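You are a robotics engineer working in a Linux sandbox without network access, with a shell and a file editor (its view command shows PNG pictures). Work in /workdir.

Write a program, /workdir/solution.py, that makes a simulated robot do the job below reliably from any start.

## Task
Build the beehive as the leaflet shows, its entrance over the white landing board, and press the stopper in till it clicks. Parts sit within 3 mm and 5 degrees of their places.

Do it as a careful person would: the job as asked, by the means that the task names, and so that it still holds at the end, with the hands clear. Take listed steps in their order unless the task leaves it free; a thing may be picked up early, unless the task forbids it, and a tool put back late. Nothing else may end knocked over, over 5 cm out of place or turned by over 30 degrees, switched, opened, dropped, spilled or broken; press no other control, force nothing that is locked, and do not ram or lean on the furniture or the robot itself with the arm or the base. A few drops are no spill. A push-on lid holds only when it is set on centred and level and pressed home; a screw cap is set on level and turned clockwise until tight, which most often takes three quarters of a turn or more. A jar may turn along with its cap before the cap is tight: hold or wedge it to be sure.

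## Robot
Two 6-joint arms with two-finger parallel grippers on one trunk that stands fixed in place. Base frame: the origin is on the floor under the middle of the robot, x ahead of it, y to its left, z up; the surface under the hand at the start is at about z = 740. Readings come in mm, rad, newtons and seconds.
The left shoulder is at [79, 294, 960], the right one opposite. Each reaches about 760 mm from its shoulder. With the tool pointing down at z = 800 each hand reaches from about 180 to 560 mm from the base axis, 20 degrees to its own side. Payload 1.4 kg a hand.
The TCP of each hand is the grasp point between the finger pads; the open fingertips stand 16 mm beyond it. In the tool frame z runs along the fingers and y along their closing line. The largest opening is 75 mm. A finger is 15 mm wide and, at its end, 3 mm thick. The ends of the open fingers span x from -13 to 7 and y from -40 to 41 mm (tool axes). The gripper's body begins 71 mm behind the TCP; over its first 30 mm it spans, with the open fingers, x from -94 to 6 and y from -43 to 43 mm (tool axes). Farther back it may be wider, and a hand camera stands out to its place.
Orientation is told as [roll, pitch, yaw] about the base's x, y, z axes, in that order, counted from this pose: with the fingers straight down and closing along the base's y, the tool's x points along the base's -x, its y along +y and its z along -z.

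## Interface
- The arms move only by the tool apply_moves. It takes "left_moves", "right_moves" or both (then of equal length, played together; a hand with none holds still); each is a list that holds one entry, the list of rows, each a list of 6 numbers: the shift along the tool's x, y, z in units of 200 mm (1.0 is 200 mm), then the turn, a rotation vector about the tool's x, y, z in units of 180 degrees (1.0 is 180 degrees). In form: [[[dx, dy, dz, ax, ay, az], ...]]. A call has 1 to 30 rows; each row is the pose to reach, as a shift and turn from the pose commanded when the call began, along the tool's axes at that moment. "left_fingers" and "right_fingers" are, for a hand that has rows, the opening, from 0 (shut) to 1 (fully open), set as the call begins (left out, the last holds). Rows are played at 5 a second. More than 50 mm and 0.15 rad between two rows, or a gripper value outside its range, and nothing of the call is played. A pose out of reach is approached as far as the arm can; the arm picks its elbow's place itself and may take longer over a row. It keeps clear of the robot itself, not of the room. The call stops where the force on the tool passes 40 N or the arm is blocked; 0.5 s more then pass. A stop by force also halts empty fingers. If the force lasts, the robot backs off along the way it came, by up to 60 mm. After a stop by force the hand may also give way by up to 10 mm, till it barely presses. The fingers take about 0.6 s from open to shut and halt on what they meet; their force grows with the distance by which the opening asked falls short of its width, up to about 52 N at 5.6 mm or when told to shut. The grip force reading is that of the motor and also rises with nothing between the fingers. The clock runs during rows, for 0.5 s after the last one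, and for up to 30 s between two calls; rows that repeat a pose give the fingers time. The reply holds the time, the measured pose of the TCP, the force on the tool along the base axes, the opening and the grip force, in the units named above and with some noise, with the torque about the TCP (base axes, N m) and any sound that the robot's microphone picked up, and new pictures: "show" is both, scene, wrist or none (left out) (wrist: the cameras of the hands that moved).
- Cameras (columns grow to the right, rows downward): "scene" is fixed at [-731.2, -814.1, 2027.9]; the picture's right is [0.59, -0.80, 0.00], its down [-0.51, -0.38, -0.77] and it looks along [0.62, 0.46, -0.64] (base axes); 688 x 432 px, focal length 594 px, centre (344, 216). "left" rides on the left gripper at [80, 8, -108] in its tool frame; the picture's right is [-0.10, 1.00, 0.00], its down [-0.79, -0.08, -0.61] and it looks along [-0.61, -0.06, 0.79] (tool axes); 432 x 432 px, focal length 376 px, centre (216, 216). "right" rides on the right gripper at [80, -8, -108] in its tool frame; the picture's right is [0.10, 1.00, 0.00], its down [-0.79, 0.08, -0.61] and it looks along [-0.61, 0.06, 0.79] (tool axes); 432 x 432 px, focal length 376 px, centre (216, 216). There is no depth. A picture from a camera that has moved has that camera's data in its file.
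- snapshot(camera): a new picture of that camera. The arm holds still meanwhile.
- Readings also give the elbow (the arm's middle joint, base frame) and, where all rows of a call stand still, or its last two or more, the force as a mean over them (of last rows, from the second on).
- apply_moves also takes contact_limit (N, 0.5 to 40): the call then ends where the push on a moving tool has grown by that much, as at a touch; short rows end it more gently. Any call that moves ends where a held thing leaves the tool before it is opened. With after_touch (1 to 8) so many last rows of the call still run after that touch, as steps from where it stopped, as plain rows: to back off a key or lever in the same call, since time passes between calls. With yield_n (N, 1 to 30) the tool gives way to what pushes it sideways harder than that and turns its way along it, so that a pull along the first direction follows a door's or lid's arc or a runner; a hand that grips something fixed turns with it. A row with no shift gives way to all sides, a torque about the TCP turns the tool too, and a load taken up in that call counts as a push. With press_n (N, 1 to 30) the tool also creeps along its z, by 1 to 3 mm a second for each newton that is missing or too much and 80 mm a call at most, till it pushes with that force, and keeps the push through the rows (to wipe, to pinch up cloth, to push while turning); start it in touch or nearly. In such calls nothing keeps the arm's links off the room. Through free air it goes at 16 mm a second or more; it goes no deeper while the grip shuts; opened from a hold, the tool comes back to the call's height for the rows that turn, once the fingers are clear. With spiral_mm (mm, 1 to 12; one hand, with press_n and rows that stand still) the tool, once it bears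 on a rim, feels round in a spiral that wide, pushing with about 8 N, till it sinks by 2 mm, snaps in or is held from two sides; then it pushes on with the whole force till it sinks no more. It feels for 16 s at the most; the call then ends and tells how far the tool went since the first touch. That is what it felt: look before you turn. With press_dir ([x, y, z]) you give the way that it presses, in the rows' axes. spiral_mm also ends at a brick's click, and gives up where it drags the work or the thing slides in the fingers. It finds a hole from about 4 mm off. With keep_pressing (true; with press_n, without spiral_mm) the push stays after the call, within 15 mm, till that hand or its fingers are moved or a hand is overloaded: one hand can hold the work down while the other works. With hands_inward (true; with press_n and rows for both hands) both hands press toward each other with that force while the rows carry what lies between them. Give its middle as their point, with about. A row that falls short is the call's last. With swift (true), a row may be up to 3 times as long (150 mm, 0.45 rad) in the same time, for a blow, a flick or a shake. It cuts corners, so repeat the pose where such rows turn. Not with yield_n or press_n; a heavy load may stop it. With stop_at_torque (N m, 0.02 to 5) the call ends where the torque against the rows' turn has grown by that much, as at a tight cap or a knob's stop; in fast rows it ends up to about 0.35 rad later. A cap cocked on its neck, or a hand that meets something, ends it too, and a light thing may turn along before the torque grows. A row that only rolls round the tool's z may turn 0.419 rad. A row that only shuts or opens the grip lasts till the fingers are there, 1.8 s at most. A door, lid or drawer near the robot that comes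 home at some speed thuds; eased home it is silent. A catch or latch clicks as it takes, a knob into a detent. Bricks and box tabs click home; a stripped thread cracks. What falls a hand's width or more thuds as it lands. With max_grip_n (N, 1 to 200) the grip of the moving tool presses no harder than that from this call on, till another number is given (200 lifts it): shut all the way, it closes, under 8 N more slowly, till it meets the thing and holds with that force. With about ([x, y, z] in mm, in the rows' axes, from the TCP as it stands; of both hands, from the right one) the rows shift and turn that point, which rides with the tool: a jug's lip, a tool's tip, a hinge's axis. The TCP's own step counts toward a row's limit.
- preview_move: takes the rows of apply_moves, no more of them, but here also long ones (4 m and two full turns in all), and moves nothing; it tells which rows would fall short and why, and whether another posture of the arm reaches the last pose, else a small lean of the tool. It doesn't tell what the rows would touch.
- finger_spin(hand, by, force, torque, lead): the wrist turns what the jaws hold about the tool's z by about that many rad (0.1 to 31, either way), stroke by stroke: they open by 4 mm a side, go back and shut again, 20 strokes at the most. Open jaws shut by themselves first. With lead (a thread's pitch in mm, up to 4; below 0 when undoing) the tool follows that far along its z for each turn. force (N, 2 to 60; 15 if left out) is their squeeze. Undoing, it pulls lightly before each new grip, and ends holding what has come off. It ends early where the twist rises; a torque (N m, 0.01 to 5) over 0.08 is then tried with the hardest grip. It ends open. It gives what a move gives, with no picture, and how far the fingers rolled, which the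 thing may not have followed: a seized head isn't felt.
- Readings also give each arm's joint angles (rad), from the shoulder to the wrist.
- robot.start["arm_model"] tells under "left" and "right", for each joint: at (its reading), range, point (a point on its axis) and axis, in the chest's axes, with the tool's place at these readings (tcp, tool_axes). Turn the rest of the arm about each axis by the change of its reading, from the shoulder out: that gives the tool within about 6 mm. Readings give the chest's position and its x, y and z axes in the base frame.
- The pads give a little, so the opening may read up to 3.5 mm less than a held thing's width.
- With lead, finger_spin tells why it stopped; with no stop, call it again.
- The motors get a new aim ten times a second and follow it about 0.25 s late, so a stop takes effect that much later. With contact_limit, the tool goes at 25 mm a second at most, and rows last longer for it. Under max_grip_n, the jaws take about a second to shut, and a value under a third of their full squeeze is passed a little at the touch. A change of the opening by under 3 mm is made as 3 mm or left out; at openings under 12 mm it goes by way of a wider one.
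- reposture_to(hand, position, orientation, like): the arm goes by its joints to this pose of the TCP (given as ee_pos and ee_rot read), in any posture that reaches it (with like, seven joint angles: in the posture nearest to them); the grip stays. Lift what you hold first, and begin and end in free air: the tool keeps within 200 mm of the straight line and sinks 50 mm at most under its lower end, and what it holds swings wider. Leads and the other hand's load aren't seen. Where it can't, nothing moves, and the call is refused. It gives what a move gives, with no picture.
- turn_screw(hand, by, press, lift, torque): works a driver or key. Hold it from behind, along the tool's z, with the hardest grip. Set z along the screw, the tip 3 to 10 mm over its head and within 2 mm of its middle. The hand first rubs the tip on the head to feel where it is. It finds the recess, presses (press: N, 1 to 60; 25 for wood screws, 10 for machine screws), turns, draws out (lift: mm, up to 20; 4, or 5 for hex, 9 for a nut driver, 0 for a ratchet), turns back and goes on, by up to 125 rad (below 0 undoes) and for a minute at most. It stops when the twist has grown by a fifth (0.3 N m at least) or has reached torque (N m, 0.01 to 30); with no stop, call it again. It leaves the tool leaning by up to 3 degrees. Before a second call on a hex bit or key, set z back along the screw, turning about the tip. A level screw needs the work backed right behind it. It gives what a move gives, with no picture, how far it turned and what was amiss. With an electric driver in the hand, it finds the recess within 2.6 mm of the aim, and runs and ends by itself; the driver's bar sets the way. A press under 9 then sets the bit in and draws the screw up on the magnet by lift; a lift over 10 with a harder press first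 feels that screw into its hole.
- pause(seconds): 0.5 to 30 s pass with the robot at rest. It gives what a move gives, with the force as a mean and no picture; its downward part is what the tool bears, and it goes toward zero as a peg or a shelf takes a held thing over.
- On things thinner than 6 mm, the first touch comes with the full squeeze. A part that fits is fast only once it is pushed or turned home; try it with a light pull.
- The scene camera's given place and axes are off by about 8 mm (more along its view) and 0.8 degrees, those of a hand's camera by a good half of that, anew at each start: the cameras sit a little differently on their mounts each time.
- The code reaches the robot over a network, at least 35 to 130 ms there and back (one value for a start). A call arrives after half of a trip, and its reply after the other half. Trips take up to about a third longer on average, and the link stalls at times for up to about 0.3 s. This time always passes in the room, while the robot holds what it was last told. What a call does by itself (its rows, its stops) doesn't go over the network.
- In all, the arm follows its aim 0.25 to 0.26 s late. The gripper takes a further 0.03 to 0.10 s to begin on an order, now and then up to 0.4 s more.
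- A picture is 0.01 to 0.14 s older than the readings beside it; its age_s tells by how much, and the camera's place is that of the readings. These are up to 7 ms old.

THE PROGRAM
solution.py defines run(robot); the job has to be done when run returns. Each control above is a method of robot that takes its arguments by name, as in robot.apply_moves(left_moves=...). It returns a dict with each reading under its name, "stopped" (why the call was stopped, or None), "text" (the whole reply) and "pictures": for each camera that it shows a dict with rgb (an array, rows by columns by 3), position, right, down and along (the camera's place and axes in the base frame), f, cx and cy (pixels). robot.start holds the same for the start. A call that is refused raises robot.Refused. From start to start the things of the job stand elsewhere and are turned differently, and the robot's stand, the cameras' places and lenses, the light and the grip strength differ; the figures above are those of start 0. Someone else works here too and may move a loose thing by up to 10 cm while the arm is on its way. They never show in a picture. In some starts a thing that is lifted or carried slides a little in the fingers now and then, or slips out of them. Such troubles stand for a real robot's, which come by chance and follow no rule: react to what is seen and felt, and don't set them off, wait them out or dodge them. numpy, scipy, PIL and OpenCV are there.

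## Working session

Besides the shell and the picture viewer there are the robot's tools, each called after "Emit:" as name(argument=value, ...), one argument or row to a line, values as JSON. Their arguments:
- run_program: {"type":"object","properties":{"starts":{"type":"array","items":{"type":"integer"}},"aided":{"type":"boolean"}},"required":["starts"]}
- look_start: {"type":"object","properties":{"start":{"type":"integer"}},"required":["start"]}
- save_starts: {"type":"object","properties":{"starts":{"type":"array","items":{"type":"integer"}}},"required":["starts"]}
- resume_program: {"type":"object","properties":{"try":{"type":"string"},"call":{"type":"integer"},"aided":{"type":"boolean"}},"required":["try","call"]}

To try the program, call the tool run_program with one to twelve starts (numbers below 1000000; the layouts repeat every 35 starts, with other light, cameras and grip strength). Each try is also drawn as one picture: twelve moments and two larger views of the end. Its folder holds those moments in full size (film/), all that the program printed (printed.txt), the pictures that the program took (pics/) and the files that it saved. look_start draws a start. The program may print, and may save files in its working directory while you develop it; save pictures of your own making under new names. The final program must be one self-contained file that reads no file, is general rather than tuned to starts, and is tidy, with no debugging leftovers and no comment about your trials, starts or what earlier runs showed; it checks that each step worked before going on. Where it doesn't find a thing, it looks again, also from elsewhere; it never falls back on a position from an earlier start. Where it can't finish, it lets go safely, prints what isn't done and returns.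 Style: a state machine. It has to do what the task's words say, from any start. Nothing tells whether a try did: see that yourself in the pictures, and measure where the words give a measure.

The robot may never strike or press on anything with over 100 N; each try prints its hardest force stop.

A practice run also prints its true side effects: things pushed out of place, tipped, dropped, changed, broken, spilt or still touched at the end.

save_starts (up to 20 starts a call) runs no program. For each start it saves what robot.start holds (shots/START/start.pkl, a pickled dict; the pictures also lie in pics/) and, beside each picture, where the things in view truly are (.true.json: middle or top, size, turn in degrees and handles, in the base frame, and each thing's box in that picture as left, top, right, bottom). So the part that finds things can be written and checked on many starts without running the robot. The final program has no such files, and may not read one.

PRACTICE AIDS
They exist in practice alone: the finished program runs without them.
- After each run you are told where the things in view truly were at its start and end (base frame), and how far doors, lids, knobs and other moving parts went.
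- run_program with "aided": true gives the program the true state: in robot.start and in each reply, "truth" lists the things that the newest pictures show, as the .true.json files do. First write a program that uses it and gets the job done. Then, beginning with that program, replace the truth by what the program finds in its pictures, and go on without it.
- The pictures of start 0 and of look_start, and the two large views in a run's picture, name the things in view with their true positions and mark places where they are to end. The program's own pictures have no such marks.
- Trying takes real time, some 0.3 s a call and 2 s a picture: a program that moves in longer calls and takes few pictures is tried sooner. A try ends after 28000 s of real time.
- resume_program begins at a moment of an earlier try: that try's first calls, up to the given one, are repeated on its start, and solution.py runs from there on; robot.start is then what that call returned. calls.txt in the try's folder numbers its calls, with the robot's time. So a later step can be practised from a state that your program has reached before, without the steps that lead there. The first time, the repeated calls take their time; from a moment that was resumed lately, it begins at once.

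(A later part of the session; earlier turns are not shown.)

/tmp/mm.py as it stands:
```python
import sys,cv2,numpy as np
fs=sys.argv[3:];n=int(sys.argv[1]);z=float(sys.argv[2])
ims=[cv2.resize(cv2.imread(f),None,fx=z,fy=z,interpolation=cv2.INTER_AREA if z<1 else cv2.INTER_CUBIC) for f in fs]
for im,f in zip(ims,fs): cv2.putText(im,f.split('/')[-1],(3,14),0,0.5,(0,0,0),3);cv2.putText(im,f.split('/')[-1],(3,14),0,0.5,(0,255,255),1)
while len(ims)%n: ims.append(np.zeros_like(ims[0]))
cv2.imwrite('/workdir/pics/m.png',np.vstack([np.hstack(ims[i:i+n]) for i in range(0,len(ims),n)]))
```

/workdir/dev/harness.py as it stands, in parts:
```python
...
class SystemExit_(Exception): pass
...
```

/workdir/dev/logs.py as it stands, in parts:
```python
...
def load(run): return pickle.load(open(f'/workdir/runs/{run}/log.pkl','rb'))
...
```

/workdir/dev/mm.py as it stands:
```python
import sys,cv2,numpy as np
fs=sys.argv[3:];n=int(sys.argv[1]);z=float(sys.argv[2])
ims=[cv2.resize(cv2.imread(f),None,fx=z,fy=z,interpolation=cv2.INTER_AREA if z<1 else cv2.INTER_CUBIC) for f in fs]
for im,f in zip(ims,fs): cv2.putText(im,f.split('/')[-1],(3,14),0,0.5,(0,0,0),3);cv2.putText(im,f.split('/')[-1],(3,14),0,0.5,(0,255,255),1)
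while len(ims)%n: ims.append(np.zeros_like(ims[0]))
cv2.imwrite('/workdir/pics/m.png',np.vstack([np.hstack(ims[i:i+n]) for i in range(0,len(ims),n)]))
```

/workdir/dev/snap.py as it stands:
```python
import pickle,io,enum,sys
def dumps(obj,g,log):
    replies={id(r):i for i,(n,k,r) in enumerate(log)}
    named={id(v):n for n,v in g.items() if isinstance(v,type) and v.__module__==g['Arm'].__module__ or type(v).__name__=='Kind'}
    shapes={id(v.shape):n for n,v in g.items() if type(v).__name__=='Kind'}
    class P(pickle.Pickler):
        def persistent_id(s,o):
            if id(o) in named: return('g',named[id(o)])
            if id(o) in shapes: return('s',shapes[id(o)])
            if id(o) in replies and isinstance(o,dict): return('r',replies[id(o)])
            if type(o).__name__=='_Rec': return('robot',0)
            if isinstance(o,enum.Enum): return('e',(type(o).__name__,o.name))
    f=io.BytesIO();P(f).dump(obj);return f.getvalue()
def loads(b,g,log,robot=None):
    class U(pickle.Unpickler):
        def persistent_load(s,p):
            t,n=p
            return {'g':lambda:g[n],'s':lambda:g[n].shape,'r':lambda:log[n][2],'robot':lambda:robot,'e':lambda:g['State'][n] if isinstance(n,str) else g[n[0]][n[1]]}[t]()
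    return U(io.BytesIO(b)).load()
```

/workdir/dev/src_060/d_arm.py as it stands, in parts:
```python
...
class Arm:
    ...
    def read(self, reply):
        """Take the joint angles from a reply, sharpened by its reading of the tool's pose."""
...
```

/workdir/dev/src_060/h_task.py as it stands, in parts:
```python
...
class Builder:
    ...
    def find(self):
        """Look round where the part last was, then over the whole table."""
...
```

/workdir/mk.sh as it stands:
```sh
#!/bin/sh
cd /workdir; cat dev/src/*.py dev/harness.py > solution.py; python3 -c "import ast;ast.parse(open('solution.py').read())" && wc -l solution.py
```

View /workdir/pics/m.png

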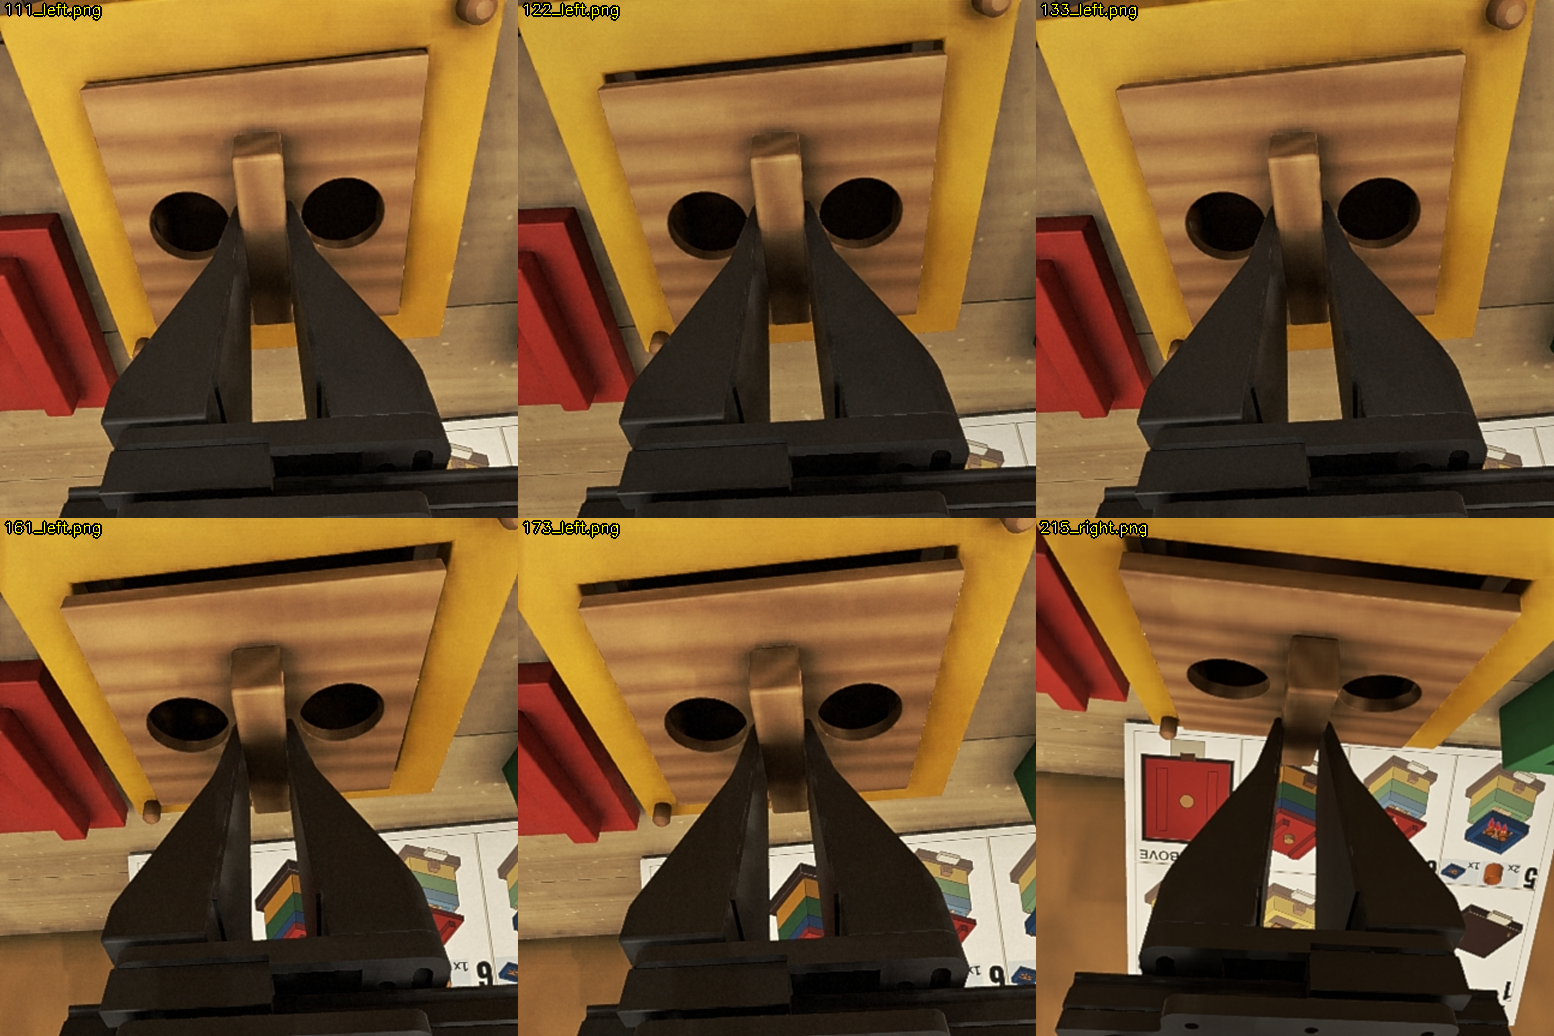

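Emit:
run_program(
  starts=[251],
  aided=true,
)

```text
start 251: the program ran to its end; ended at 252 s after 105 calls; force stops 0; side effects: none; picture: runs/061_start251/film.png
truly, at the start (base frame, mm): hive floor middle [422.0, 96.0, 759.0], turned -90.0 degrees; yellow nest box middle [310.0, 301.0, 770.0], turned -77.0 degrees; entrance spout middle [296.0, -283.0, 753.0], turned 24.0 degrees; brood divider middle [312.0, -102.0, 752.0], turned 37.0 degrees; green brood box middle [542.0, 332.0, 770.0], turned 176.0 degrees; blue honey box middle [405.0, 589.0, 763.0], turned 7.0 degrees; feeder cup middle [359.0, -254.0, 753.0], turned -71.0 degrees; feeder cup middle [539.0, -227.0, 753.0], turned 141.0 degrees; red hive roof middle [543.0, -100.0, 758.0], turned -92.0 degrees; vent stopper middle [411.0, -406.0, 753.0], turned 122.0 degrees; stopper holder middle [470.0, -295.0, 748.0], turned -90.0 degrees
truly, at the end (base frame, mm): hive floor middle [422.0, 96.0, 759.0], turned -90.0 degrees; yellow nest box middle [438.0, 96.0, 798.0], turned -90.0 degrees; entrance spout middle [366.0, 96.0, 791.0], turned -90.0 degrees; brood divider middle [439.0, 95.0, 822.0], turned 90.0 degrees; green brood box middle [438.0, 96.0, 848.0], turned 91.0 degrees; blue honey box middle [405.0, 589.0, 763.0], turned 7.0 degrees; feeder cup middle [359.0, -254.0, 753.0], turned -71.0 degrees; feeder cup middle [539.0, -227.0, 753.0], turned 141.0 degrees; red hive roof middle [543.0, -100.0, 758.0], turned -92.0 degrees; vent stopper middle [411.0, -406.0, 753.0], turned 122.0 degrees; stopper holder middle [470.0, -295.0, 748.0], turned -90.0 degrees; leaflet middle [783.0, 162.0, 873.0], turned -87.0 degrees
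<run_path>.SystemExit_
real 503 cpu 34 sim 252.1 calls 106 pics 58
```

```bash
cd /workdir; cp dev/sol_060.py solution.py; sed -n '/APPROACH.*divider/,$p' runs/061_start251/out.txt | cut -c1-190 | head -90
```

```text
APPROACH #71 t=176 brood divider
  seen SEEN [-0.1 -0.4  0.  -0.   0.   0. ]
  seen SEEN [-0.  -0.2  0.  -0.   0.   0.1]
GRASP #77 t=189 
  off grip SEEN [ 1.4  1.1  0.2 -0.1  0.4 -0.2]
  in hand SEEN 13.0 [-0.2  0.1  0.3  0.3 -0.2  0.1]
CARRY #79 t=192 
  carried True [-25.   43.3  15. ] SEEN ['H', 'S'] [-0.1 -0.1  0.  -0.   0.  -0.1]
  allows margin 0.42 room 34.6
ALIGN #81 t=198 
  align  S S [-0.8  1.8 12.3  0.3  0.2 -0.2] +- [0.2 0.2 0.3] | true [-1.   2.  11.5] yaw 0 tilt 0
  allows margin 0.42 room 34.8
INSERT #83 t=202 
  mouth [-0.5 -0.8  1.2  0.  -0.  -0. ] | true [0.  0.  0.5] yaw 0 tilt 0
  home [-0.8 -1.1  0.6 -0.4  0.2 -0. ] | true [-1.  -1.   0.5] yaw 0 tilt 0
RELEASE #85 t=208 
CHECK #88 t=213 
  check ['S'] [-0.7 -0.7  1.3 -0.3  0.3  0.1] | true [ 0.  -1.   0.5] yaw 0 tilt 0
213 s: the brood divider is in its place.
CHOOSE #88 t=213 
  plan cost 3.2 left tilt 0 hold 1 to seat
APPROACH #88 t=213 green brood box
  seen SEEN [ 2.1  0.9 -0.   0.   0.   0.1]
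  seen SEEN [ 2.  1. -0.  0.  0.  0.]
GRASP #93 t=224 
  off grip SEEN [-0.3 -1.4 -0.4  0.  -0.   0.3]
  in hand SEEN 19.8 [-0.2 -0.1  0.3  0.3 -0.1 -0.1]
CARRY #95 t=227 
  carried True [50.  0. 15.] SEEN ['S', 'S'] [-0.1  0.1 -0.   0.  -0.  -0. ]
  allows margin 0.48 room 21.5
ALIGN #97 t=234 
  align  S S [ 1.5  2.8 14.3  0.4 -0.2 -0.2] +- [0.5 0.4 0.6] | true [ 1.  2. 14.] yaw 0 tilt 0
  align  S S [ 0.8  2.  15.4  0.2 -0.4 -0.1] +- [0.4 0.3 0.5] | true [ 0.  1. 16.] yaw 0 tilt 0
  allows margin 0.48 room 21.5
INSERT #100 t=240 
  mouth [ 1.4 -1.3  0.1 -0.5 -0.2 -0.1] | true [ 0. -1.  1.] yaw 0 tilt 0
  home [ 0.8  0.1 -1.1 -0.1 -0.2  0.2] | true [0. 0. 0.] yaw 1 tilt 0
RELEASE #102 t=247 
CHECK #105 t=252 
  check ['S'] [ 0.6  0.2 -0.9 -0.  -0.3  0.1] | true [0. 0. 0.] yaw 1 tilt 0
252 s: the green brood box is in its place.
CHOOSE #105 t=252 
Traceback (most recent call last):
  File "solution.py", line 2425, in run
    else: Builder(REC).run()
          ~~~~~~~~~~~~~~~~^^
  File "solution.py", line 1837, in run
    DEBUG and TRACE(self, state)
              ~~~~~^^^^^^^^^^^^^
  File "solution.py", line 2449, in TRACE
    if stop and state.name == stop[0] and len(REC.log) > int(stop[1]): raise SystemExit_()
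                                                                       ^^^^^^^^^^^^^^^^^^^
<run_path>.SystemExit_
real 503 cpu 34 sim 252.1 calls 106 pics 58
```

```bash
cd /workdir; echo "PARK 60" > dev/stop.txt; echo 061_start251 > dev/first.txt; python3 - <<'E'
s=open('/workdir/dev/harness.py').read()
if 'MAXCALL' not in s:
    s=s.replace("    if stop and state.name == stop[0] and len(REC.log) > int(stop[1]): raise SystemExit_()","    if stop and state.name == stop[0] and len(REC.log) > int(stop[1]): raise SystemExit_()\n    if len(stop) > 2 and len(REC.log) > int(stop[2]): raise SystemExit_()  # MAXCALL")
    open('/workdir/dev/harness.py','w').write(s)
E
echo "PARK 60 125" > dev/stop.txt; ./mk.sh
```

```text
2514 solution.py
```

Emit:
resume_program(
  try="060_start251",
  call=1,
  aided=true,
)

```text
start 251: the program ran to its end; ended at 315 s after 125 calls; force stops 0; side effects: yd hive honey is still touched; picture: runs/062_start251/film.png
truly, at the start (base frame, mm): hive floor middle [422.0, 96.0, 759.0], turned -90.0 degrees; yellow nest box middle [310.0, 301.0, 770.0], turned -77.0 degrees; entrance spout middle [296.0, -283.0, 753.0], turned 24.0 degrees; brood divider middle [312.0, -102.0, 752.0], turned 37.0 degrees; green brood box middle [542.0, 332.0, 770.0], turned 176.0 degrees; blue honey box middle [405.0, 589.0, 763.0], turned 7.0 degrees; feeder cup middle [359.0, -254.0, 753.0], turned -71.0 degrees; feeder cup middle [539.0, -227.0, 753.0], turned 141.0 degrees; red hive roof middle [543.0, -100.0, 758.0], turned -92.0 degrees; vent stopper middle [411.0, -406.0, 753.0], turned 122.0 degrees; stopper holder middle [470.0, -295.0, 748.0], turned -90.0 degrees
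truly, at the end (base frame, mm): hive floor middle [422.0, 96.0, 759.0], turned -90.0 degrees; yellow nest box middle [438.0, 97.0, 798.0], turned -90.0 degrees; entrance spout middle [366.0, 96.0, 791.0], turned -90.0 degrees; brood divider middle [438.0, 96.0, 822.0], turned 90.0 degrees; green brood box middle [438.0, 97.0, 848.0], turned 90.0 degrees; blue honey box middle [439.0, 96.0, 905.0], turned -90.0 degrees; feeder cup middle [359.0, -254.0, 753.0], turned -71.0 degrees; feeder cup middle [539.0, -227.0, 753.0], turned 141.0 degrees; red hive roof middle [543.0, -100.0, 758.0], turned -92.0 degrees; vent stopper middle [411.0, -406.0, 753.0], turned 122.0 degrees; stopper holder middle [470.0, -295.0, 748.0], turned -90.0 degrees; leaflet middle [783.0, 162.0, 873.0], turned -87.0 degrees
<run_path>.SystemExit_
real 546 cpu 42 sim 314.6 calls 127 pics 70
```

```bash
cd /workdir; cp dev/sol_060.py solution.py; sed -n '/APPROACH.*spout/,$p' runs/062_start251/out.txt | cut -c1-170 | head -120
```

```text
APPROACH #41 t=112 entrance spout
  seen SEEN [-0.8 -0.2  0.  -0.   0.  -0.7]
  seen SEEN [-1.  -0.3  0.  -0.   0.  -0.8]
GRASP #48 t=132 
  off grip SEEN [ 0.5  0.5 -0.2  0.1  0.1 -0.1]
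  in hand SEEN 25.4 [-0.1 -0.  -0.1  0.  -0.1  0. ]
CARRY #50 t=135 
ALIGN #52 t=145 
  align  S None [ 0.4  0.5  5.1  0.2 -0.   0. ] +- [1.8 2.  0.7] 
INSERT #54 t=149 
RELEASE #55 t=151 
CHOOSE #58 t=156 
  plan cost 4.4 left tilt 22 hold 2 to seat
APPROACH #58 t=156 entrance spout
  seen SEEN [-0.3  0.  -0.1 -0.  -0.   0.3]
  seen SEEN [-0.3 -0.1 -0.1 -0.  -0.   0.5]
GRASP #66 t=176 
  off grip SEEN [ 0.8 -0.3 -1.1  0.3  0.3 -0. ]
  in hand SEEN 25.1 [-0.3  0.1  0.1 -0.2  0.1  0.1]
CARRY #68 t=180 
  carried True [0. 0. 0.] SEEN ['S', 'S'] [-0.1 -0.7 -0.2  0.1 -0.1  0.2]
  allows margin 0.77 room 6.1
ALIGN #69 t=184 
  align  S S [ -0.9 -21.3   0.4   0.   -0.1   0.3] +- [0.2 0.7 0.4] | true [ -0.  -20.    0.3] yaw 1 tilt 1
  allows margin 0.77 room 6.1
INSERT #71 t=188 
  mouth [ -0.6 -11.4   0.6   0.7  -0.    0.3] | true [  1.  -13.    0.3] yaw 1 tilt 1
  home [ 0.2 -0.7 -0.5 -0.4  0.4  0.3] | true [ 0.   0.  -0.7] yaw 0 tilt 1
RELEASE #73 t=195 
CHECK #76 t=200 
  check ['S'] [ 0.1  0.4 -1.5  3.4 -1.3 -0.1] | true [ 0.  -1.  -1.7] yaw 0 tilt 3
200 s: the entrance spout is in its place.
CHOOSE #76 t=200 
  plan cost 4.3 left tilt 0 hold 0 to seat
APPROACH #76 t=200 brood divider
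  seen SEEN [-0. -0.  0. -0.  0. -0.]
  seen SEEN [-0.  -0.1 -0.  -0.   0.  -0. ]
GRASP #82 t=213 
  off grip SEEN [-0.7 -0.3 -0.6  0.  -0.1 -0. ]
  in hand SEEN 13.0 [-0.2  0.2  0.   0.2 -0.3  0.1]
CARRY #84 t=216 
  carried True [-25.   43.3  15. ] SEEN ['H', 'S'] [ 0.1 -0.1 -0.1  0.1  0.   0.2]
  allows margin 0.42 room 33.8
ALIGN #86 t=222 
  align  S S [-1.1  0.6 11.9 -0.1  0.1 -0.2] +- [0.2 0.2 0.3] | true [-1.   1.  11.5] yaw 0 tilt 0
  allows margin 0.42 room 33.8
INSERT #88 t=226 
  mouth [-1.4 -1.6  7.2 -0.4  0.4 -0.2] | true [-1.  -2.   8.5] yaw 0 tilt 0
ALIGN #89 t=230 
  align  S S [ 0.2  0.1 14.6 -0.   0.   0.1] +- [0.2 0.2 0.3] | true [ 0.   0.  14.5] yaw 0 tilt 0
  allows margin 0.42 room 33.8
INSERT #91 t=234 
  mouth [ 0.8  0.6  0.7  0.1 -0.   0. ] | true [0.  1.  1.5] yaw 0 tilt 1
  home [-0.5 -1.   0.5 -0.5  0.  -0.1] | true [-1.  -1.   0.5] yaw 0 tilt 0
RELEASE #93 t=240 
CHECK #96 t=245 
  check ['S'] [-0.4 -1.   0.4 -0.7  0.   0.1] | true [-1.  -1.   0.5] yaw 0 tilt 0
245 s: the brood divider is in its place.
CHOOSE #96 t=245 
  plan cost 3.2 left tilt 0 hold 1 to seat
APPROACH #96 t=245 green brood box
  seen SEEN [ 1.1  0.1 -0.  -0.  -0.   0. ]
  seen SEEN [ 1.4  0.2 -0.   0.  -0.   0.1]
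GRASP #103 t=260 
  off grip SEEN [-0.6 -0.1 -3.  -0.1 -0.1  0.1]
  in hand SEEN 19.8 [-0.6  0.1  0.3  0.3 -0.  -0. ]
CARRY #105 t=264 
  carried True [50.  0. 15.] SEEN ['H', 'S'] [-0.1 -0.1  0.   0.  -0.  -0. ]
  allows margin 0.50 room 19.5
ALIGN #107 t=270 
  align  S H [ 0.4 -0.4 10.5 -0.1  0.1 -0.6] +- [0.4 0.4 0.5] | true [ 1. -1. 11.] yaw 0 tilt 0
  allows margin 0.50 room 19.5
INSERT #109 t=274 
  mouth [ 0.6 -1.5  0.6 -0.6 -0.1 -0.1] | true [ 0. -1.  1.] yaw 0 tilt 1
  home [ 0.4  0.2 -1.   0.  -0.3 -0.3] | true [1. 0. 0.] yaw 0 tilt 0
RELEASE #111 t=280 
CHECK #114 t=286 
  check ['S'] [ 0.5  0.2 -0.9  0.  -0.7 -0.2] | true [0. 0. 0.] yaw 0 tilt 0
286 s: the green brood box is in its place.
CHOOSE #114 t=286 
  plan cost 3.3 left tilt 7 hold 1 to seat
APPROACH #114 t=286 blue honey box
  seen SEEN [ 0.1 -0.2 -0.   0.  -0.  -0.1]
  seen SEEN [-0.3  0.1 -0.   0.  -0.  -0. ]
GRASP #120 t=300 
  off grip SEEN [ 2.3 -1.   0.8  0.1  0.6 -0.2]
  in hand SEEN 19.8 [-0.3  0.3  0.9 -0.5  0.   0.2]
CARRY #122 t=304 
  carried True [86.6 50.  15. ] SEEN ['H', 'H', 'S'] [-0.   0.  -0.   0.1 -0.  -0. ]
  allows margin 0.42 room 15.2
ALIGN #124 t=311 
  align  S H [ 0.1  1.1 14.4  0.2 -0.  -0.3] +- [0.4 0.3 0.5] | true [ 1.  1. 14.] yaw 0 tilt 0
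  allows margin 0.42 room 15.3
INSERT #126 t=315 
Traceback (most recent call last):
  File "solution.py", line 2425, in run
    else: Builder(REC).run()
          ~~~~~~~~~~~~~~~~^^
  File "solution.py", line 1837, in run
    DEBUG and TRACE(self, state)
              ~~~~~^^^^^^^^^^^^^
  File "solution.py", line 2450, in TRACE
    if len(stop) > 2 and len(REC.log) > int(stop[2]): raise SystemExit_()  # MAXCALL
                                                      ^^^^^^^^^^^^^^^^^^^
<run_path>.SystemExit_
real 546 cpu 42 sim 314.6 calls 127 pics 70
```

```bash
cd /workdir; python3 - <<'E'
import json,pickle,numpy as np,cv2,glob
np.set_printoptions(precision=3,suppress=True)
for n in '104 106 108 111 115 118 122 125 129 130 133 135 138 161 162 165 166 170 173 177 180 183 185 188'.split():
    j=json.load(open(f'runs/060_start251/pics/{n}_left.json')); print(n,np.array(j['position']).round(1),np.array(j['along']),np.array(j['right']))
for r,cs in (('061',(79,80,83,85)),('062',(84,85,88,91,93))):
    log=pickle.load(open(f'runs/{r}_start251/log.pkl','rb'))
    for c in cs:
        p=log[c][2]['pictures'].get('left')
        if p: print(r,c,np.array(p['position']).round(1),np.array(p['along']),np.array(p['right'])); cv2.imwrite(f'pics/g{r}_{c}.png',p['rgb'][...,::-1])
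E
python3 dev/mm.py 3 1.2 pics/g061_83.png pics/g062_88.png pics/g062_91.png runs/060_start251/pics/{111,122,133}_left.png
```

```text
104 [253.4 -44.1 867.9] [ 0.339 -0.602 -0.723] [ 0.856  0.516 -0.028]
106 [255.4 -45.6 904.6] [ 0.342 -0.606 -0.719] [ 0.856  0.516 -0.029]
108 [320.6 143.3 998.6] [ 0.666 -0.106 -0.739] [ 0.095  0.994 -0.057]
111 [345.2  97.7 949.3] [ 0.66  -0.108 -0.743] [ 0.094  0.994 -0.062]
115 [346.5  98.5 949.9] [ 0.664 -0.103 -0.74 ] [ 0.089  0.994 -0.059]
118 [346.   98.1 950.6] [ 0.659 -0.104 -0.745] [ 0.091  0.994 -0.058]
122 [346.9  97.8 950.4] [ 0.666 -0.109 -0.738] [ 0.092  0.994 -0.064]
125 [345.7  98.2 952. ] [ 0.668 -0.109 -0.736] [ 0.092  0.994 -0.064]
129 [344.8  98.7 949.1] [ 0.66  -0.105 -0.744] [ 0.09   0.994 -0.061]
130 [346.6  98.2 952. ] [ 0.669 -0.108 -0.736] [ 0.09   0.994 -0.064]
133 [344.6  98.2 949.9] [ 0.661 -0.107 -0.742] [ 0.093  0.994 -0.059]
135 [345.6  98.7 950.6] [ 0.664 -0.105 -0.74 ] [ 0.089  0.994 -0.06 ]
138 [347.4  99.3 951.4] [ 0.666 -0.104 -0.739] [ 0.085  0.994 -0.064]
161 [316.8  94.3 926.8] [ 0.866 -0.103 -0.49 ] [ 0.096  0.995 -0.041]
162 [316.8  96.4 928.2] [ 0.864 -0.098 -0.494] [ 0.091  0.995 -0.037]
165 [318.3  96.7 927.2] [ 0.869 -0.094 -0.485] [ 0.086  0.996 -0.04 ]
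166 [316.9  96.2 927.4] [ 0.865 -0.1   -0.493] [ 0.091  0.995 -0.042]
170 [315.5  95.9 927.7] [ 0.864 -0.098 -0.494] [ 0.091  0.995 -0.04 ]
173 [317.   96.2 927.5] [ 0.861 -0.098 -0.499] [ 0.091  0.995 -0.04 ]
177 [316.8  95.7 927.7] [ 0.866 -0.101 -0.49 ] [ 0.091  0.995 -0.043]
180 [317.6  95.8 927.4] [ 0.867 -0.095 -0.49 ] [ 0.088  0.995 -0.039]
183 [316.5  93.6 927.4] [ 0.868 -0.102 -0.486] [ 0.095  0.995 -0.039]
185 [316.   97.6 926.7] [ 0.864 -0.095 -0.494] [ 0.087  0.995 -0.039]
188 [317.3  97.2 924.6] [ 0.863 -0.094 -0.496] [ 0.087  0.996 -0.038]
061 79 [256.3 -44.9 903.7] [ 0.343 -0.606 -0.718] [ 0.855  0.517 -0.028]
061 80 [321.9 141.7 999.1] [ 0.674 -0.089 -0.733] [ 0.083  0.996 -0.044]
061 83 [345.7  97.1 951.5] [ 0.664 -0.107 -0.74 ] [ 0.092  0.994 -0.061]
061 85 [348.1  96.6 938.5] [ 0.671 -0.104 -0.734] [ 0.088  0.994 -0.061]
062 84 [255.7 -46.4 904.9] [ 0.346 -0.614 -0.71 ] [ 0.855  0.517 -0.031]
062 85 [ 323.6  142.8 1002.1] [ 0.677 -0.097 -0.73 ] [ 0.089  0.995 -0.05 ]
062 88 [347.7  96.7 951.3] [ 0.673 -0.108 -0.732] [ 0.09   0.994 -0.064]
062 91 [348.3  98.2 953.9] [ 0.671 -0.106 -0.734] [ 0.086  0.994 -0.064]
062 93 [348.5  97.5 938.8] [ 0.673 -0.107 -0.732] [ 0.091  0.994 -0.062]
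```

View /workdir/pics/m.png

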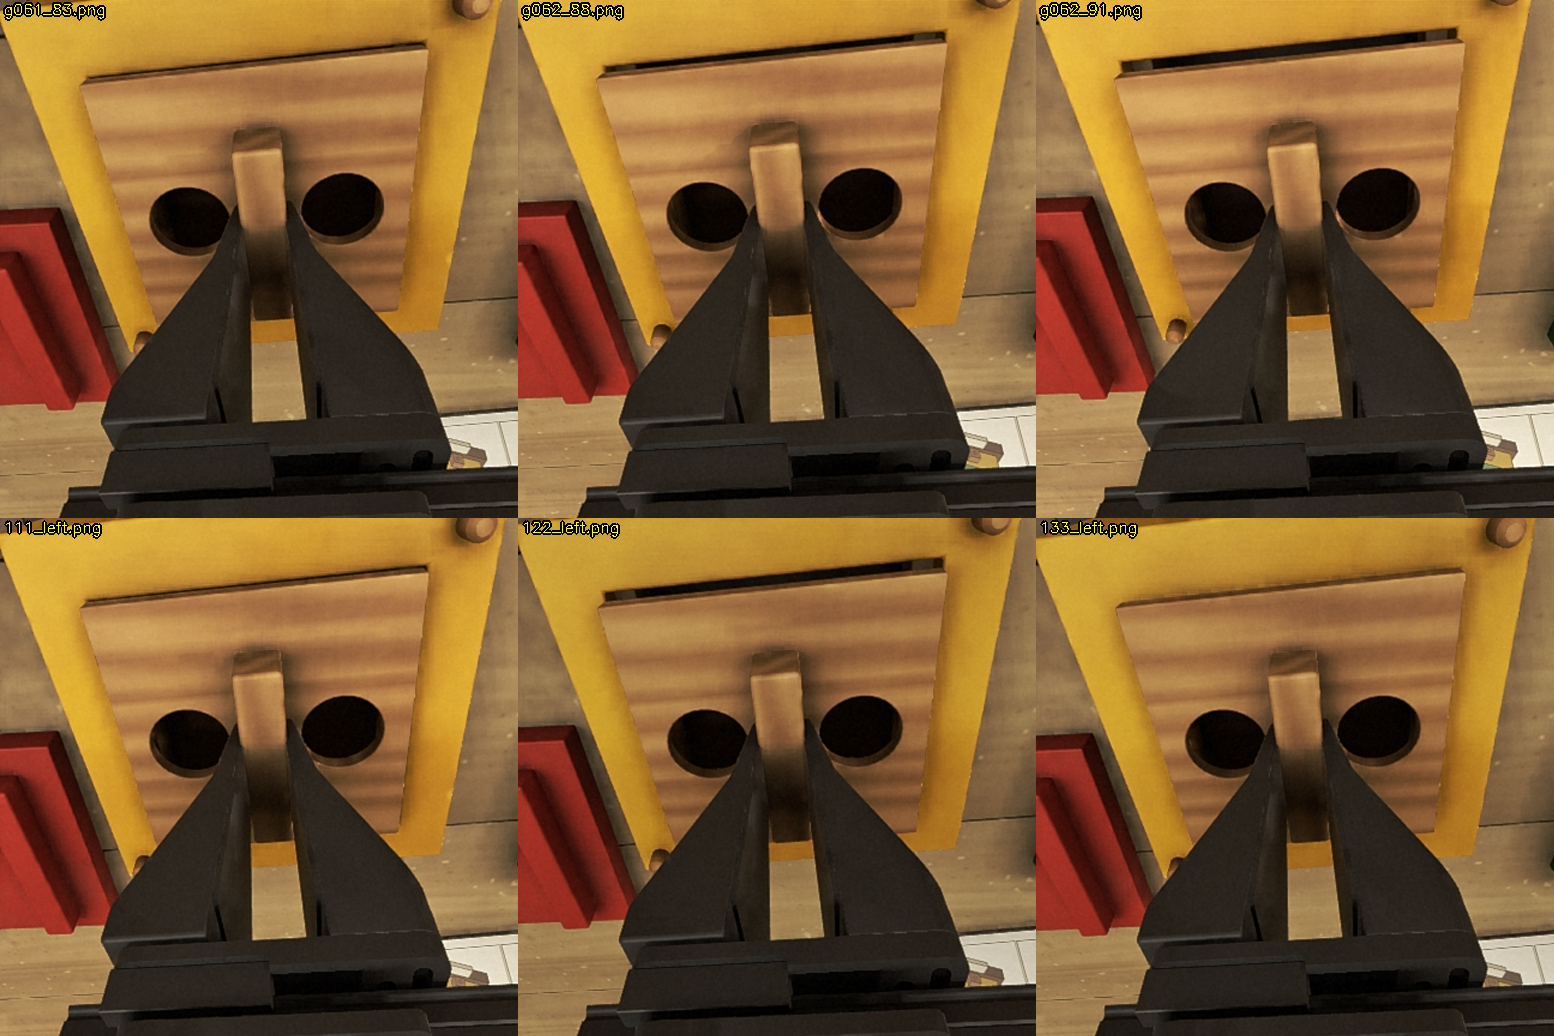

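```bash
cd /workdir; python3 - <<'E'
import glob,re,collections
tries=collections.defaultdict(list); rows=[]
for f in sorted(glob.glob('runs/0[4-6]*/out.txt')):
    part=None;n=0;L=open(f).read().splitlines()
    for i,l in enumerate(L):
        if l.startswith('APPROACH'):
            if n: tries[part].append(-n)
            part=l.split()[-1] if 'box' not in l else l.split()[-3]; n=0
        if l.startswith('  mouth'):
            n+=1; ok=i+1<len(L) and L[i+1].startswith('  home')
            v=[float(x) for x in re.findall(r'-?\d+\.\d*',l)[:6]]
            if part=='divider': rows.append((n,ok,v,l[l.find('|'):]))
            if ok: tries[part].append(n); n=0
for k,v in tries.items(): print(k,sorted(collections.Counter(v).items()))
for r in rows:
    if not r[1]: print(r)
E
```

```text
yellow [(1, 51), (2, 7), (3, 4), (5, 1)]
spout [(-1, 1), (1, 48), (2, 8), (3, 1), (4, 2), (5, 1)]
divider [(-8, 5), (-2, 1), (-1, 1), (1, 9), (2, 13), (3, 12), (4, 1), (5, 4), (6, 2), (7, 2)]
green [(-8, 4), (1, 38), (2, 4), (6, 1)]
blue [(-8, 1), (1, 37), (2, 2)]
cup [(-2, 1), (1, 75), (2, 2)]
roof [(1, 28), (2, 6), (3, 3)]
stopper [(1, 30), (2, 3), (4, 2)]
(1, False, [0.4, 0.8, 7.9, 0.3, 0.0, -0.2], '| true [0.  3.  7.5] yaw 0 tilt 1')
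(2, False, [0.6, 0.9, 8.2, 0.2, -0.2, -0.0], '| true [1.  2.  8.5] yaw 0 tilt 1')
(3, False, [1.8, -0.8, 7.4, 0.2, -0.5, 0.1], '| true [2.  0.  7.5] yaw 0 tilt 1')
(4, False, [-0.3, 3.5, 7.6, 0.6, 0.2, -0.1], '| true [0.  6.  7.5] yaw 0 tilt 1')
(5, False, [1.6, 0.5, 8.3, 0.1, 0.0, 0.0], '| true [2.  1.  8.5] yaw 0 tilt 0')
(6, False, [-1.1, 1.6, 7.3, 0.3, 0.1, -0.2], '| true [0.  2.  7.5] yaw 0 tilt 1')
(1, False, [-1.9, -2.4, 7.8, -0.6, 0.1, -0.2], '| true [-1.7 -2.3  8.5] yaw 0 tilt 0')
(2, False, [-1.1, -2.6, 7.9, -0.6, 0.1, -0.1], '| true [-0.7 -2.1  8.5] yaw 0 tilt 0')
(1, False, [0.2, -1.8, 8.1, -0.5, 0.2, -0.0], '| true [-1.  -2.   8.5] yaw 0 tilt 0')
(2, False, [0.1, -2.0, 8.5, -0.4, 0.0, -0.0], '| true [-1.  -2.   8.5] yaw 0 tilt 0')
(3, False, [-0.4, -1.9, 8.2, -0.6, 0.2, 0.1], '| true [-2.  -2.   8.5] yaw 0 tilt 0')
(4, False, [-0.7, -2.9, 8.5, -0.3, 0.1, -0.2], '| true [-1.1 -3.   8.5] yaw -1 tilt 0')
(1, False, [0.3, -1.3, 8.1, -0.3, -0.0, -0.2], '| true [ 1.  -1.   8.5] yaw 0 tilt 0')
(2, False, [-0.6, -2.9, 7.8, -0.7, 0.1, 0.0], '| true [ 0.  -4.   7.5] yaw 0 tilt 1')
(3, False, [1.2, -1.6, 8.3, -0.7, -0.4, -0.3], '| true [ 1.  -3.   8.5] yaw 0 tilt 1')
(4, False, [-0.2, -3.5, 8.0, -0.5, 0.2, -0.1], '| true [-1.  -5.   8.5] yaw 0 tilt 1')
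(5, False, [-1.0, -4.0, 7.9, -0.6, 0.1, -0.1], '| true [ 0.  -4.   8.5] yaw 0 tilt 1')
(6, False, [2.0, -2.0, 8.0, -0.4, 0.1, 0.2], '| true [ 2.  -3.   8.5] yaw 0 tilt 0')
(7, False, [-0.1, -1.5, 7.8, -1.0, 0.0, 0.0], '| true [-1.  -3.   7.5] yaw 0 tilt 1')
(8, False, [1.6, -3.8, 8.3, -0.4, -0.2, 0.2], '| true [ 2.  -4.   8.5] yaw 0 tilt 0')
(1, False, [1.9, 1.2, 8.5, 0.5, -0.2, 0.1], '| true [1.  2.  8.5] yaw 1 tilt 0')
(2, False, [-0.8, -1.9, 7.8, 0.0, -0.1, -0.0], '| true [ 0.  -2.   8.5] yaw 0 tilt 0')
(1, False, [-1.4, -2.7, 8.1, -0.7, 0.3, -0.2], '| true [-0.2 -3.   7.5] yaw 0 tilt 1')
(1, False, [1.2, 0.5, 8.4, 0.1, -0.2, -0.0], '| true [1.  2.  8.5] yaw 0 tilt 0')
(2, False, [0.9, 1.3, 8.2, 0.3, -0.3, -0.1], '| true [1.  2.  8.5] yaw 0 tilt 1')
(3, False, [1.3, -1.0, 7.6, 0.1, -0.5, 0.1], '| true [2.  0.  7.5] yaw 0 tilt 1')
(4, False, [0.2, 2.6, 7.4, 0.3, 0.1, -0.2], '| true [0.  5.  7.5] yaw 0 tilt 1')
(5, False, [3.1, -0.5, 7.8, 0.1, -0.4, 0.2], '| true [3.  1.  7.5] yaw 0 tilt 1')
(6, False, [-1.9, 1.6, 7.6, 0.4, -0.0, 0.0], '| true [-1.   3.   7.5] yaw 0 tilt 1')
(7, False, [1.8, -1.7, 7.3, 0.2, -0.5, 0.1], '| true [2.  0.  7.5] yaw 0 tilt 1')
(8, False, [1.0, 3.7, 8.4, 0.2, -0.1, -0.1], '| true [1.  5.  8.5] yaw 0 tilt 1')
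(1, False, [-1.4, -0.8, 7.6, -0.2, 0.4, -0.3], '| true [-2.  -0.9  7.5] yaw 0 tilt 1')
(2, False, [-1.7, -1.6, 8.4, -0.6, 0.4, -0.1], '| true [-2.1 -1.9  8.5] yaw 0 tilt 1')
(3, False, [-1.1, 0.0, 7.7, -0.0, 0.3, -0.0], '| true [-2.   0.1  8.5] yaw 0 tilt 1')
(4, False, [-1.7, -2.8, 8.3, -0.5, 0.2, -0.3], '| true [-2.2 -2.9  8.5] yaw 0 tilt 0')
(5, False, [-3.7, -0.1, 7.8, -0.3, 0.7, 0.2], '| true [-4.  -0.8  7.5] yaw 0 tilt 1')
(1, False, [-1.3, 1.4, 7.8, 0.5, 0.0, -0.2], '| true [-1.   3.   7.5] yaw 0 tilt 1')
(2, False, [0.5, 1.1, 7.8, 0.3, 0.1, -0.2], '| true [1.  2.  7.5] yaw 0 tilt 1')
(3, False, [2.2, 1.2, 8.1, 0.4, -0.4, -0.1], '| true [1.  3.  8.5] yaw 0 tilt 1')
(4, False, [0.7, 2.3, 7.5, 0.4, 0.0, -0.3], '| true [0.  4.  7.5] yaw 0 tilt 1')
(5, False, [3.2, -0.0, 7.8, 0.1, -0.3, -0.1], '| true [3.  1.  7.5] yaw 0 tilt 1')
(6, False, [0.2, 2.0, 7.6, 0.4, -0.1, -0.3], '| true [-1.   4.   7.5] yaw 0 tilt 1')
(1, False, [-1.3, -2.6, 7.1, -0.8, 0.2, -0.1], '| true [-1.9 -2.1  8.5] yaw 0 tilt 0')
(2, False, [-0.5, -2.8, 6.9, -0.8, 0.1, 0.1], '| true [-0.8 -3.   8.5] yaw 0 tilt 0')
(1, False, [0.8, 2.2, 8.0, 0.4, 0.0, -0.1], '| true [0.  4.  8.5] yaw 0 tilt 0')
(2, False, [0.5, 2.3, 8.2, 0.3, 0.0, -0.0], '| true [1.  4.  8.5] yaw 0 tilt 0')
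(3, False, [0.3, 1.6, 7.6, 0.6, 0.1, -0.2], '| true [0.  3.  7.5] yaw 0 tilt 1')
(4, False, [0.4, 1.7, 8.1, 0.2, 0.3, -0.2], '| true [1.  3.  8.5] yaw 0 tilt 0')
(5, False, [2.5, 0.9, 8.1, 0.0, -0.1, -0.1], '| true [3.  2.  8.5] yaw 0 tilt 0')
(6, False, [-0.1, 2.9, 7.3, 0.4, 0.0, 0.0], '| true [0.  4.  7.5] yaw 0 tilt 1')
(7, False, [3.1, -1.8, 7.8, 0.6, -0.8, -0.0], '| true [3.  0.  7.5] yaw 0 tilt 1')
(8, False, [2.0, 4.5, 8.6, 0.6, -0.4, -0.1], '| true [2.  6.  8.5] yaw 0 tilt 1')
(1, False, [3.6, 0.4, 8.2, 0.3, -0.6, -0.1], '| true [4.  1.  7.5] yaw 0 tilt 1')
(2, False, [1.1, 1.1, 8.6, 0.4, -0.2, -0.1], '| true [1.  2.  8.5] yaw 0 tilt 0')
(1, False, [2.2, -1.3, 6.0, -0.2, -0.5, 0.2], '| true [ 2.  -1.   7.5] yaw 0 tilt 1')
(2, False, [2.0, 0.4, 5.5, -0.1, -0.8, 0.3], '| true [ 3.  -1.   7.5] yaw 0 tilt 2')
(3, False, [1.1, -3.2, 6.7, -0.2, -0.2, 0.1], '| true [ 1.  -4.   8.5] yaw 0 tilt 1')
(4, False, [1.5, 0.9, 6.4, 0.2, -0.6, -0.0], '| true [1.  1.  8.5] yaw 0 tilt 1')
(1, False, [-1.7, -2.6, 7.7, -0.8, 0.6, 0.2], '| true [-2.2 -2.9  8.5] yaw 0 tilt 1')
(2, False, [-1.3, -2.1, 8.0, -0.5, 0.3, -0.1], '| true [-1.2 -2.9  8.5] yaw 0 tilt 0')
(3, False, [-0.8, -1.6, 7.4, -0.7, 0.1, 0.0], '| true [-0.2 -3.   7.5] yaw 0 tilt 1')
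(4, False, [-1.6, -2.4, 8.3, -0.4, 0.4, 0.1], '| true [-2.2 -2.9  8.5] yaw 0 tilt 0')
(5, False, [-3.0, -0.4, 8.3, -0.3, 0.2, -0.1], '| true [-3.1 -1.8  8.5] yaw 0 tilt 0')
(6, False, [-0.5, -0.6, 7.7, -0.3, 0.2, -0.0], '| true [-0.1 -2.   8.5] yaw 0 tilt 0')
(7, False, [-1.3, 0.4, 8.0, -0.5, 0.6, 0.3], '| true [-1.9  1.1  8.5] yaw 0 tilt 1')
(8, False, [-1.4, -3.2, 7.6, -0.3, 0.1, -0.2], '| true [-2.3 -3.9  8.5] yaw 0 tilt 0')
(1, False, [-1.3, -1.2, 8.3, -0.4, 0.3, 0.1], '| true [-2.1 -1.9  8.5] yaw 0 tilt 1')
(2, False, [-2.3, -1.0, 7.9, -0.4, 0.4, -0.1], '| true [-2.2 -2.9  8.5] yaw 0 tilt 0')
(3, False, [-3.1, 2.0, 7.8, -0.2, 0.6, -0.1], '| true [-3.   0.2  7.5] yaw 0 tilt 1')
(4, False, [-1.6, -2.2, 8.0, -0.1, 0.2, -0.1], '| true [-1.3 -3.9  8.5] yaw 0 tilt 0')
(5, False, [-2.2, -0.9, 7.8, -0.2, 0.3, 0.0], '| true [-2.1 -1.9  8.5] yaw -1 tilt 1')
(6, False, [1.0, -1.1, 7.6, -0.4, 0.1, -0.4], '| true [-0.1 -2.   8.5] yaw -1 tilt 0')
(7, False, [-3.7, 2.8, 7.1, -0.3, 1.1, 0.1], '| true [-2.9  1.2  7.5] yaw 0 tilt 1')
(8, False, [-1.2, -4.0, 8.0, -0.2, 0.3, -0.0], '| true [-2.3 -4.8  8.5] yaw 0 tilt 1')
(1, False, [0.4, -1.2, 7.4, -0.4, 0.1, -0.1], '| true [-0.1 -2.   8.5] yaw 0 tilt 1')
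(2, False, [-0.5, -0.2, 7.4, 0.1, 0.3, 0.1], '| true [-1.1 -0.9  8.5] yaw 0 tilt 0')
(1, False, [0.1, -1.8, 8.1, -0.2, 0.2, 0.1], '| true [ 0.3 -2.   8.5] yaw 0 tilt 0')
(1, False, [2.2, 0.4, 7.9, -0.3, -0.5, 0.0], '| true [ 2.2 -1.8  8.5] yaw 0 tilt 1')
(2, False, [-0.2, -1.1, 6.6, -0.3, -0.1, 0.0], '| true [-0.7 -3.1  7.5] yaw -1 tilt 1')
(1, False, [-3.5, -0.2, 0.8, -0.2, 0.2, 0.1], '| true [-1.  -0.3  1.5] yaw 0 tilt 1')
(1, False, [0.2, -1.5, 7.2, -0.4, 0.1, 0.2], '| true [ 0.  -2.   8.5] yaw 0 tilt 0')
(1, False, [-1.0, -1.8, 7.3, -0.6, 0.2, 0.1], '| true [ 0.  -2.   8.5] yaw 1 tilt 0')
(2, False, [0.2, 1.4, 6.8, -0.2, -0.0, 0.0], '| true [0.  1.  8.5] yaw 1 tilt 1')
(3, False, [-0.3, 1.5, 7.4, -0.4, 0.1, 0.0], '| true [0.  2.  8.5] yaw 1 tilt 0')
(4, False, [-0.9, -1.4, 7.3, -0.4, 0.1, -0.0], '| true [-1.  -1.   8.5] yaw 1 tilt 0')
(5, False, [-2.0, 0.2, 6.4, -0.3, 0.4, -0.2], '| true [-1.   0.   8.5] yaw 0 tilt 1')
(1, False, [-0.1, -0.4, 6.8, -0.1, -0.4, 0.2], '| true [ 1.  -1.   7.5] yaw 0 tilt 1')
(2, False, [1.3, -0.6, 6.3, -0.3, -0.2, -0.2], '| true [ 2.  -1.   8.5] yaw 0 tilt 1')
(1, False, [-2.2, 1.3, 7.7, -0.1, 0.4, 0.0], '| true [-2.   0.1  7.5] yaw 0 tilt 1')
(2, False, [0.6, -1.6, 7.7, -0.1, 0.2, -0.2], '| true [-0.1 -2.   8.5] yaw 0 tilt 0')
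(1, False, [-1.8, -2.3, 7.4, 0.1, 0.1, -0.2], '| true [-2.3 -3.9  8.5] yaw -1 tilt 0')
(2, False, [-0.0, -0.0, 7.5, -0.2, 0.1, -0.1], '| true [-1.1 -1.9  8.5] yaw -1 tilt 0')
(1, False, [-0.7, 0.9, 7.1, -0.0, -0.1, -0.2], '| true [ 1.  -1.   8.5] yaw 0 tilt 0')
(2, False, [0.8, -0.1, 6.5, -0.3, -0.2, -0.1], '| true [ 1.  -1.   7.5] yaw 0 tilt 1')
(1, False, [-0.2, 1.8, 7.6, 0.3, -0.1, 0.2], '| true [0.1 1.  8.5] yaw 1 tilt 0')
(1, False, [0.2, 1.7, 7.7, 0.3, -0.1, 0.2], '| true [0.9 2.  8.5] yaw 0 tilt 0')
(2, False, [1.7, -1.0, 7.4, -0.2, -0.7, 0.2], '| true [ 3.  -0.8  7.5] yaw 0 tilt 1')
(1, False, [-0.6, -3.5, 7.5, -1.0, 0.2, 0.0], '| true [-1.3 -1.8  8.5] yaw 0 tilt 0')
(1, False, [-1.2, 0.3, 7.4, -0.1, 0.4, 0.0], '| true [-2.1 -0.6  8.5] yaw 0 tilt 1')
(2, False, [0.6, -3.4, 7.1, -0.7, -0.0, 0.1], '| true [-0.7 -3.9  7.5] yaw 0 tilt 1')
(3, False, [-0.9, 2.7, 7.4, -0.2, 0.2, 0.2], '| true [-1.6  2.3  8.5] yaw 0 tilt 0')
(4, False, [1.0, -2.3, 7.4, -0.4, 0.2, -0.2], '| true [-0.5 -3.   8.5] yaw 0 tilt 0')
(1, False, [-1.5, -2.2, 8.1, -0.5, 0.5, 0.1], '| true [-2.2 -1.8  8.5] yaw 0 tilt 0')
(2, False, [0.2, 1.7, 7.2, -0.1, 0.1, -0.1], '| true [0.2 2.  7.5] yaw 0 tilt 1')
(3, False, [0.8, 2.3, 6.8, 0.1, 0.1, 0.1], '| true [0.3 3.  7.5] yaw 1 tilt 1')
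(1, False, [-1.0, -1.5, 8.0, -0.6, 0.1, -0.3], '| true [-1.  -2.   8.5] yaw 0 tilt 0')
(1, False, [-0.7, -1.4, 6.9, -0.7, 0.1, 0.2], '| true [-0.3 -2.   8.5] yaw 0 tilt 1')
(2, False, [-0.5, -0.2, 7.9, -0.5, 0.2, 0.1], '| true [-1.2 -0.8  8.5] yaw 0 tilt 0')
(3, False, [0.1, 1.2, 8.0, -0.4, 0.2, 0.3], '| true [-2.1 -0.6  8.5] yaw 0 tilt 0')
(4, False, [0.1, -4.3, 7.2, -0.7, 0.2, -0.0], '| true [-0.9 -4.9  7.5] yaw 0 tilt 1')
(1, False, [1.6, 0.6, 8.4, 0.3, -0.3, -0.3], '| true [2.  2.  8.5] yaw 0 tilt 0')
(1, False, [1.6, 1.8, 8.6, 0.3, -0.4, -0.0], '| true [2.  3.  8.5] yaw 0 tilt 1')
(1, False, [-0.8, -2.3, 7.5, -0.4, 0.0, 0.1], '| true [ 0.  -2.   8.5] yaw 0 tilt 0')
(1, False, [-1.4, -2.2, 8.2, -0.8, 0.2, -0.2], '| true [-0.9 -2.   8.5] yaw -1 tilt 0')
(1, False, [-0.8, -3.3, 7.9, -0.7, 0.2, 0.1], '| true [-1.  -2.   8.5] yaw 1 tilt 0')
(1, False, [-1.4, 0.0, 15.7, -0.4, 0.6, -0.1], '| true [-42.7 -23.7  16.5] yaw -3 tilt 2')
(2, False, [-2.3, -0.4, 12.9, -0.3, 0.7, -0.1], '| true [-43.7 -23.6  14.5] yaw -4 tilt 7')
(1, False, [0.7, -3.0, 7.2, -0.5, 0.1, 0.2], '| true [-0.2 -2.   7.5] yaw 1 tilt 1')
(2, False, [-2.1, 0.1, 7.3, -0.3, 0.4, 0.3], '| true [-2.   0.2  7.5] yaw 1 tilt 1')
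(1, False, [-0.4, 0.8, 7.2, 0.5, -0.0, 0.1], '| true [-0.1  2.   8.5] yaw 0 tilt 0')
(1, False, [-1.4, -1.6, 7.2, -0.4, 0.4, -0.2], '| true [-1.  -2.   8.5] yaw 0 tilt 0')
```

```bash
cd /workdir; md5sum solution.py dev/sol_060.py runs/060_start251/solution.py; cat runs/060_start251/pics/096_left.json; echo; ls dev/*.py | grep -iE "hid|end|ver"; ls -l --time-style=full-iso runs/060_start251/pics | sed -n 30,34p
```

```text
97f3e78989e1a93ae524dcfd2acf8426  solution.py
97f3e78989e1a93ae524dcfd2acf8426  dev/sol_060.py
97f3e78989e1a93ae524dcfd2acf8426  runs/060_start251/solution.py
{"position": [217.8, 93.0, 933.4], "right": [0.0952, 0.9946, -0.041], "down": [0.4341, -0.0044, 0.9009], "along": [0.8958, -0.1035, -0.4321], "f": 376.1, "cx": 216.0, "cy": 216.0, "age_s": 0.133}
-rw-r--r-- 1 agent agent    195 1970-01-01 00:00:00.000000000 +0000 020_left.json
-rw-r--r-- 1 agent agent 277633 1970-01-01 00:00:00.000000000 +0000 020_left.png
-rw-r--r-- 1 agent agent    195 1970-01-01 00:00:00.000000000 +0000 021_left.json
-rw-r--r-- 1 agent agent 267469 1970-01-01 00:00:00.000000000 +0000 021_left.png
-rw-r--r-- 1 agent agent    194 1970-01-01 00:00:00.000000000 +0000 023_left.json
```

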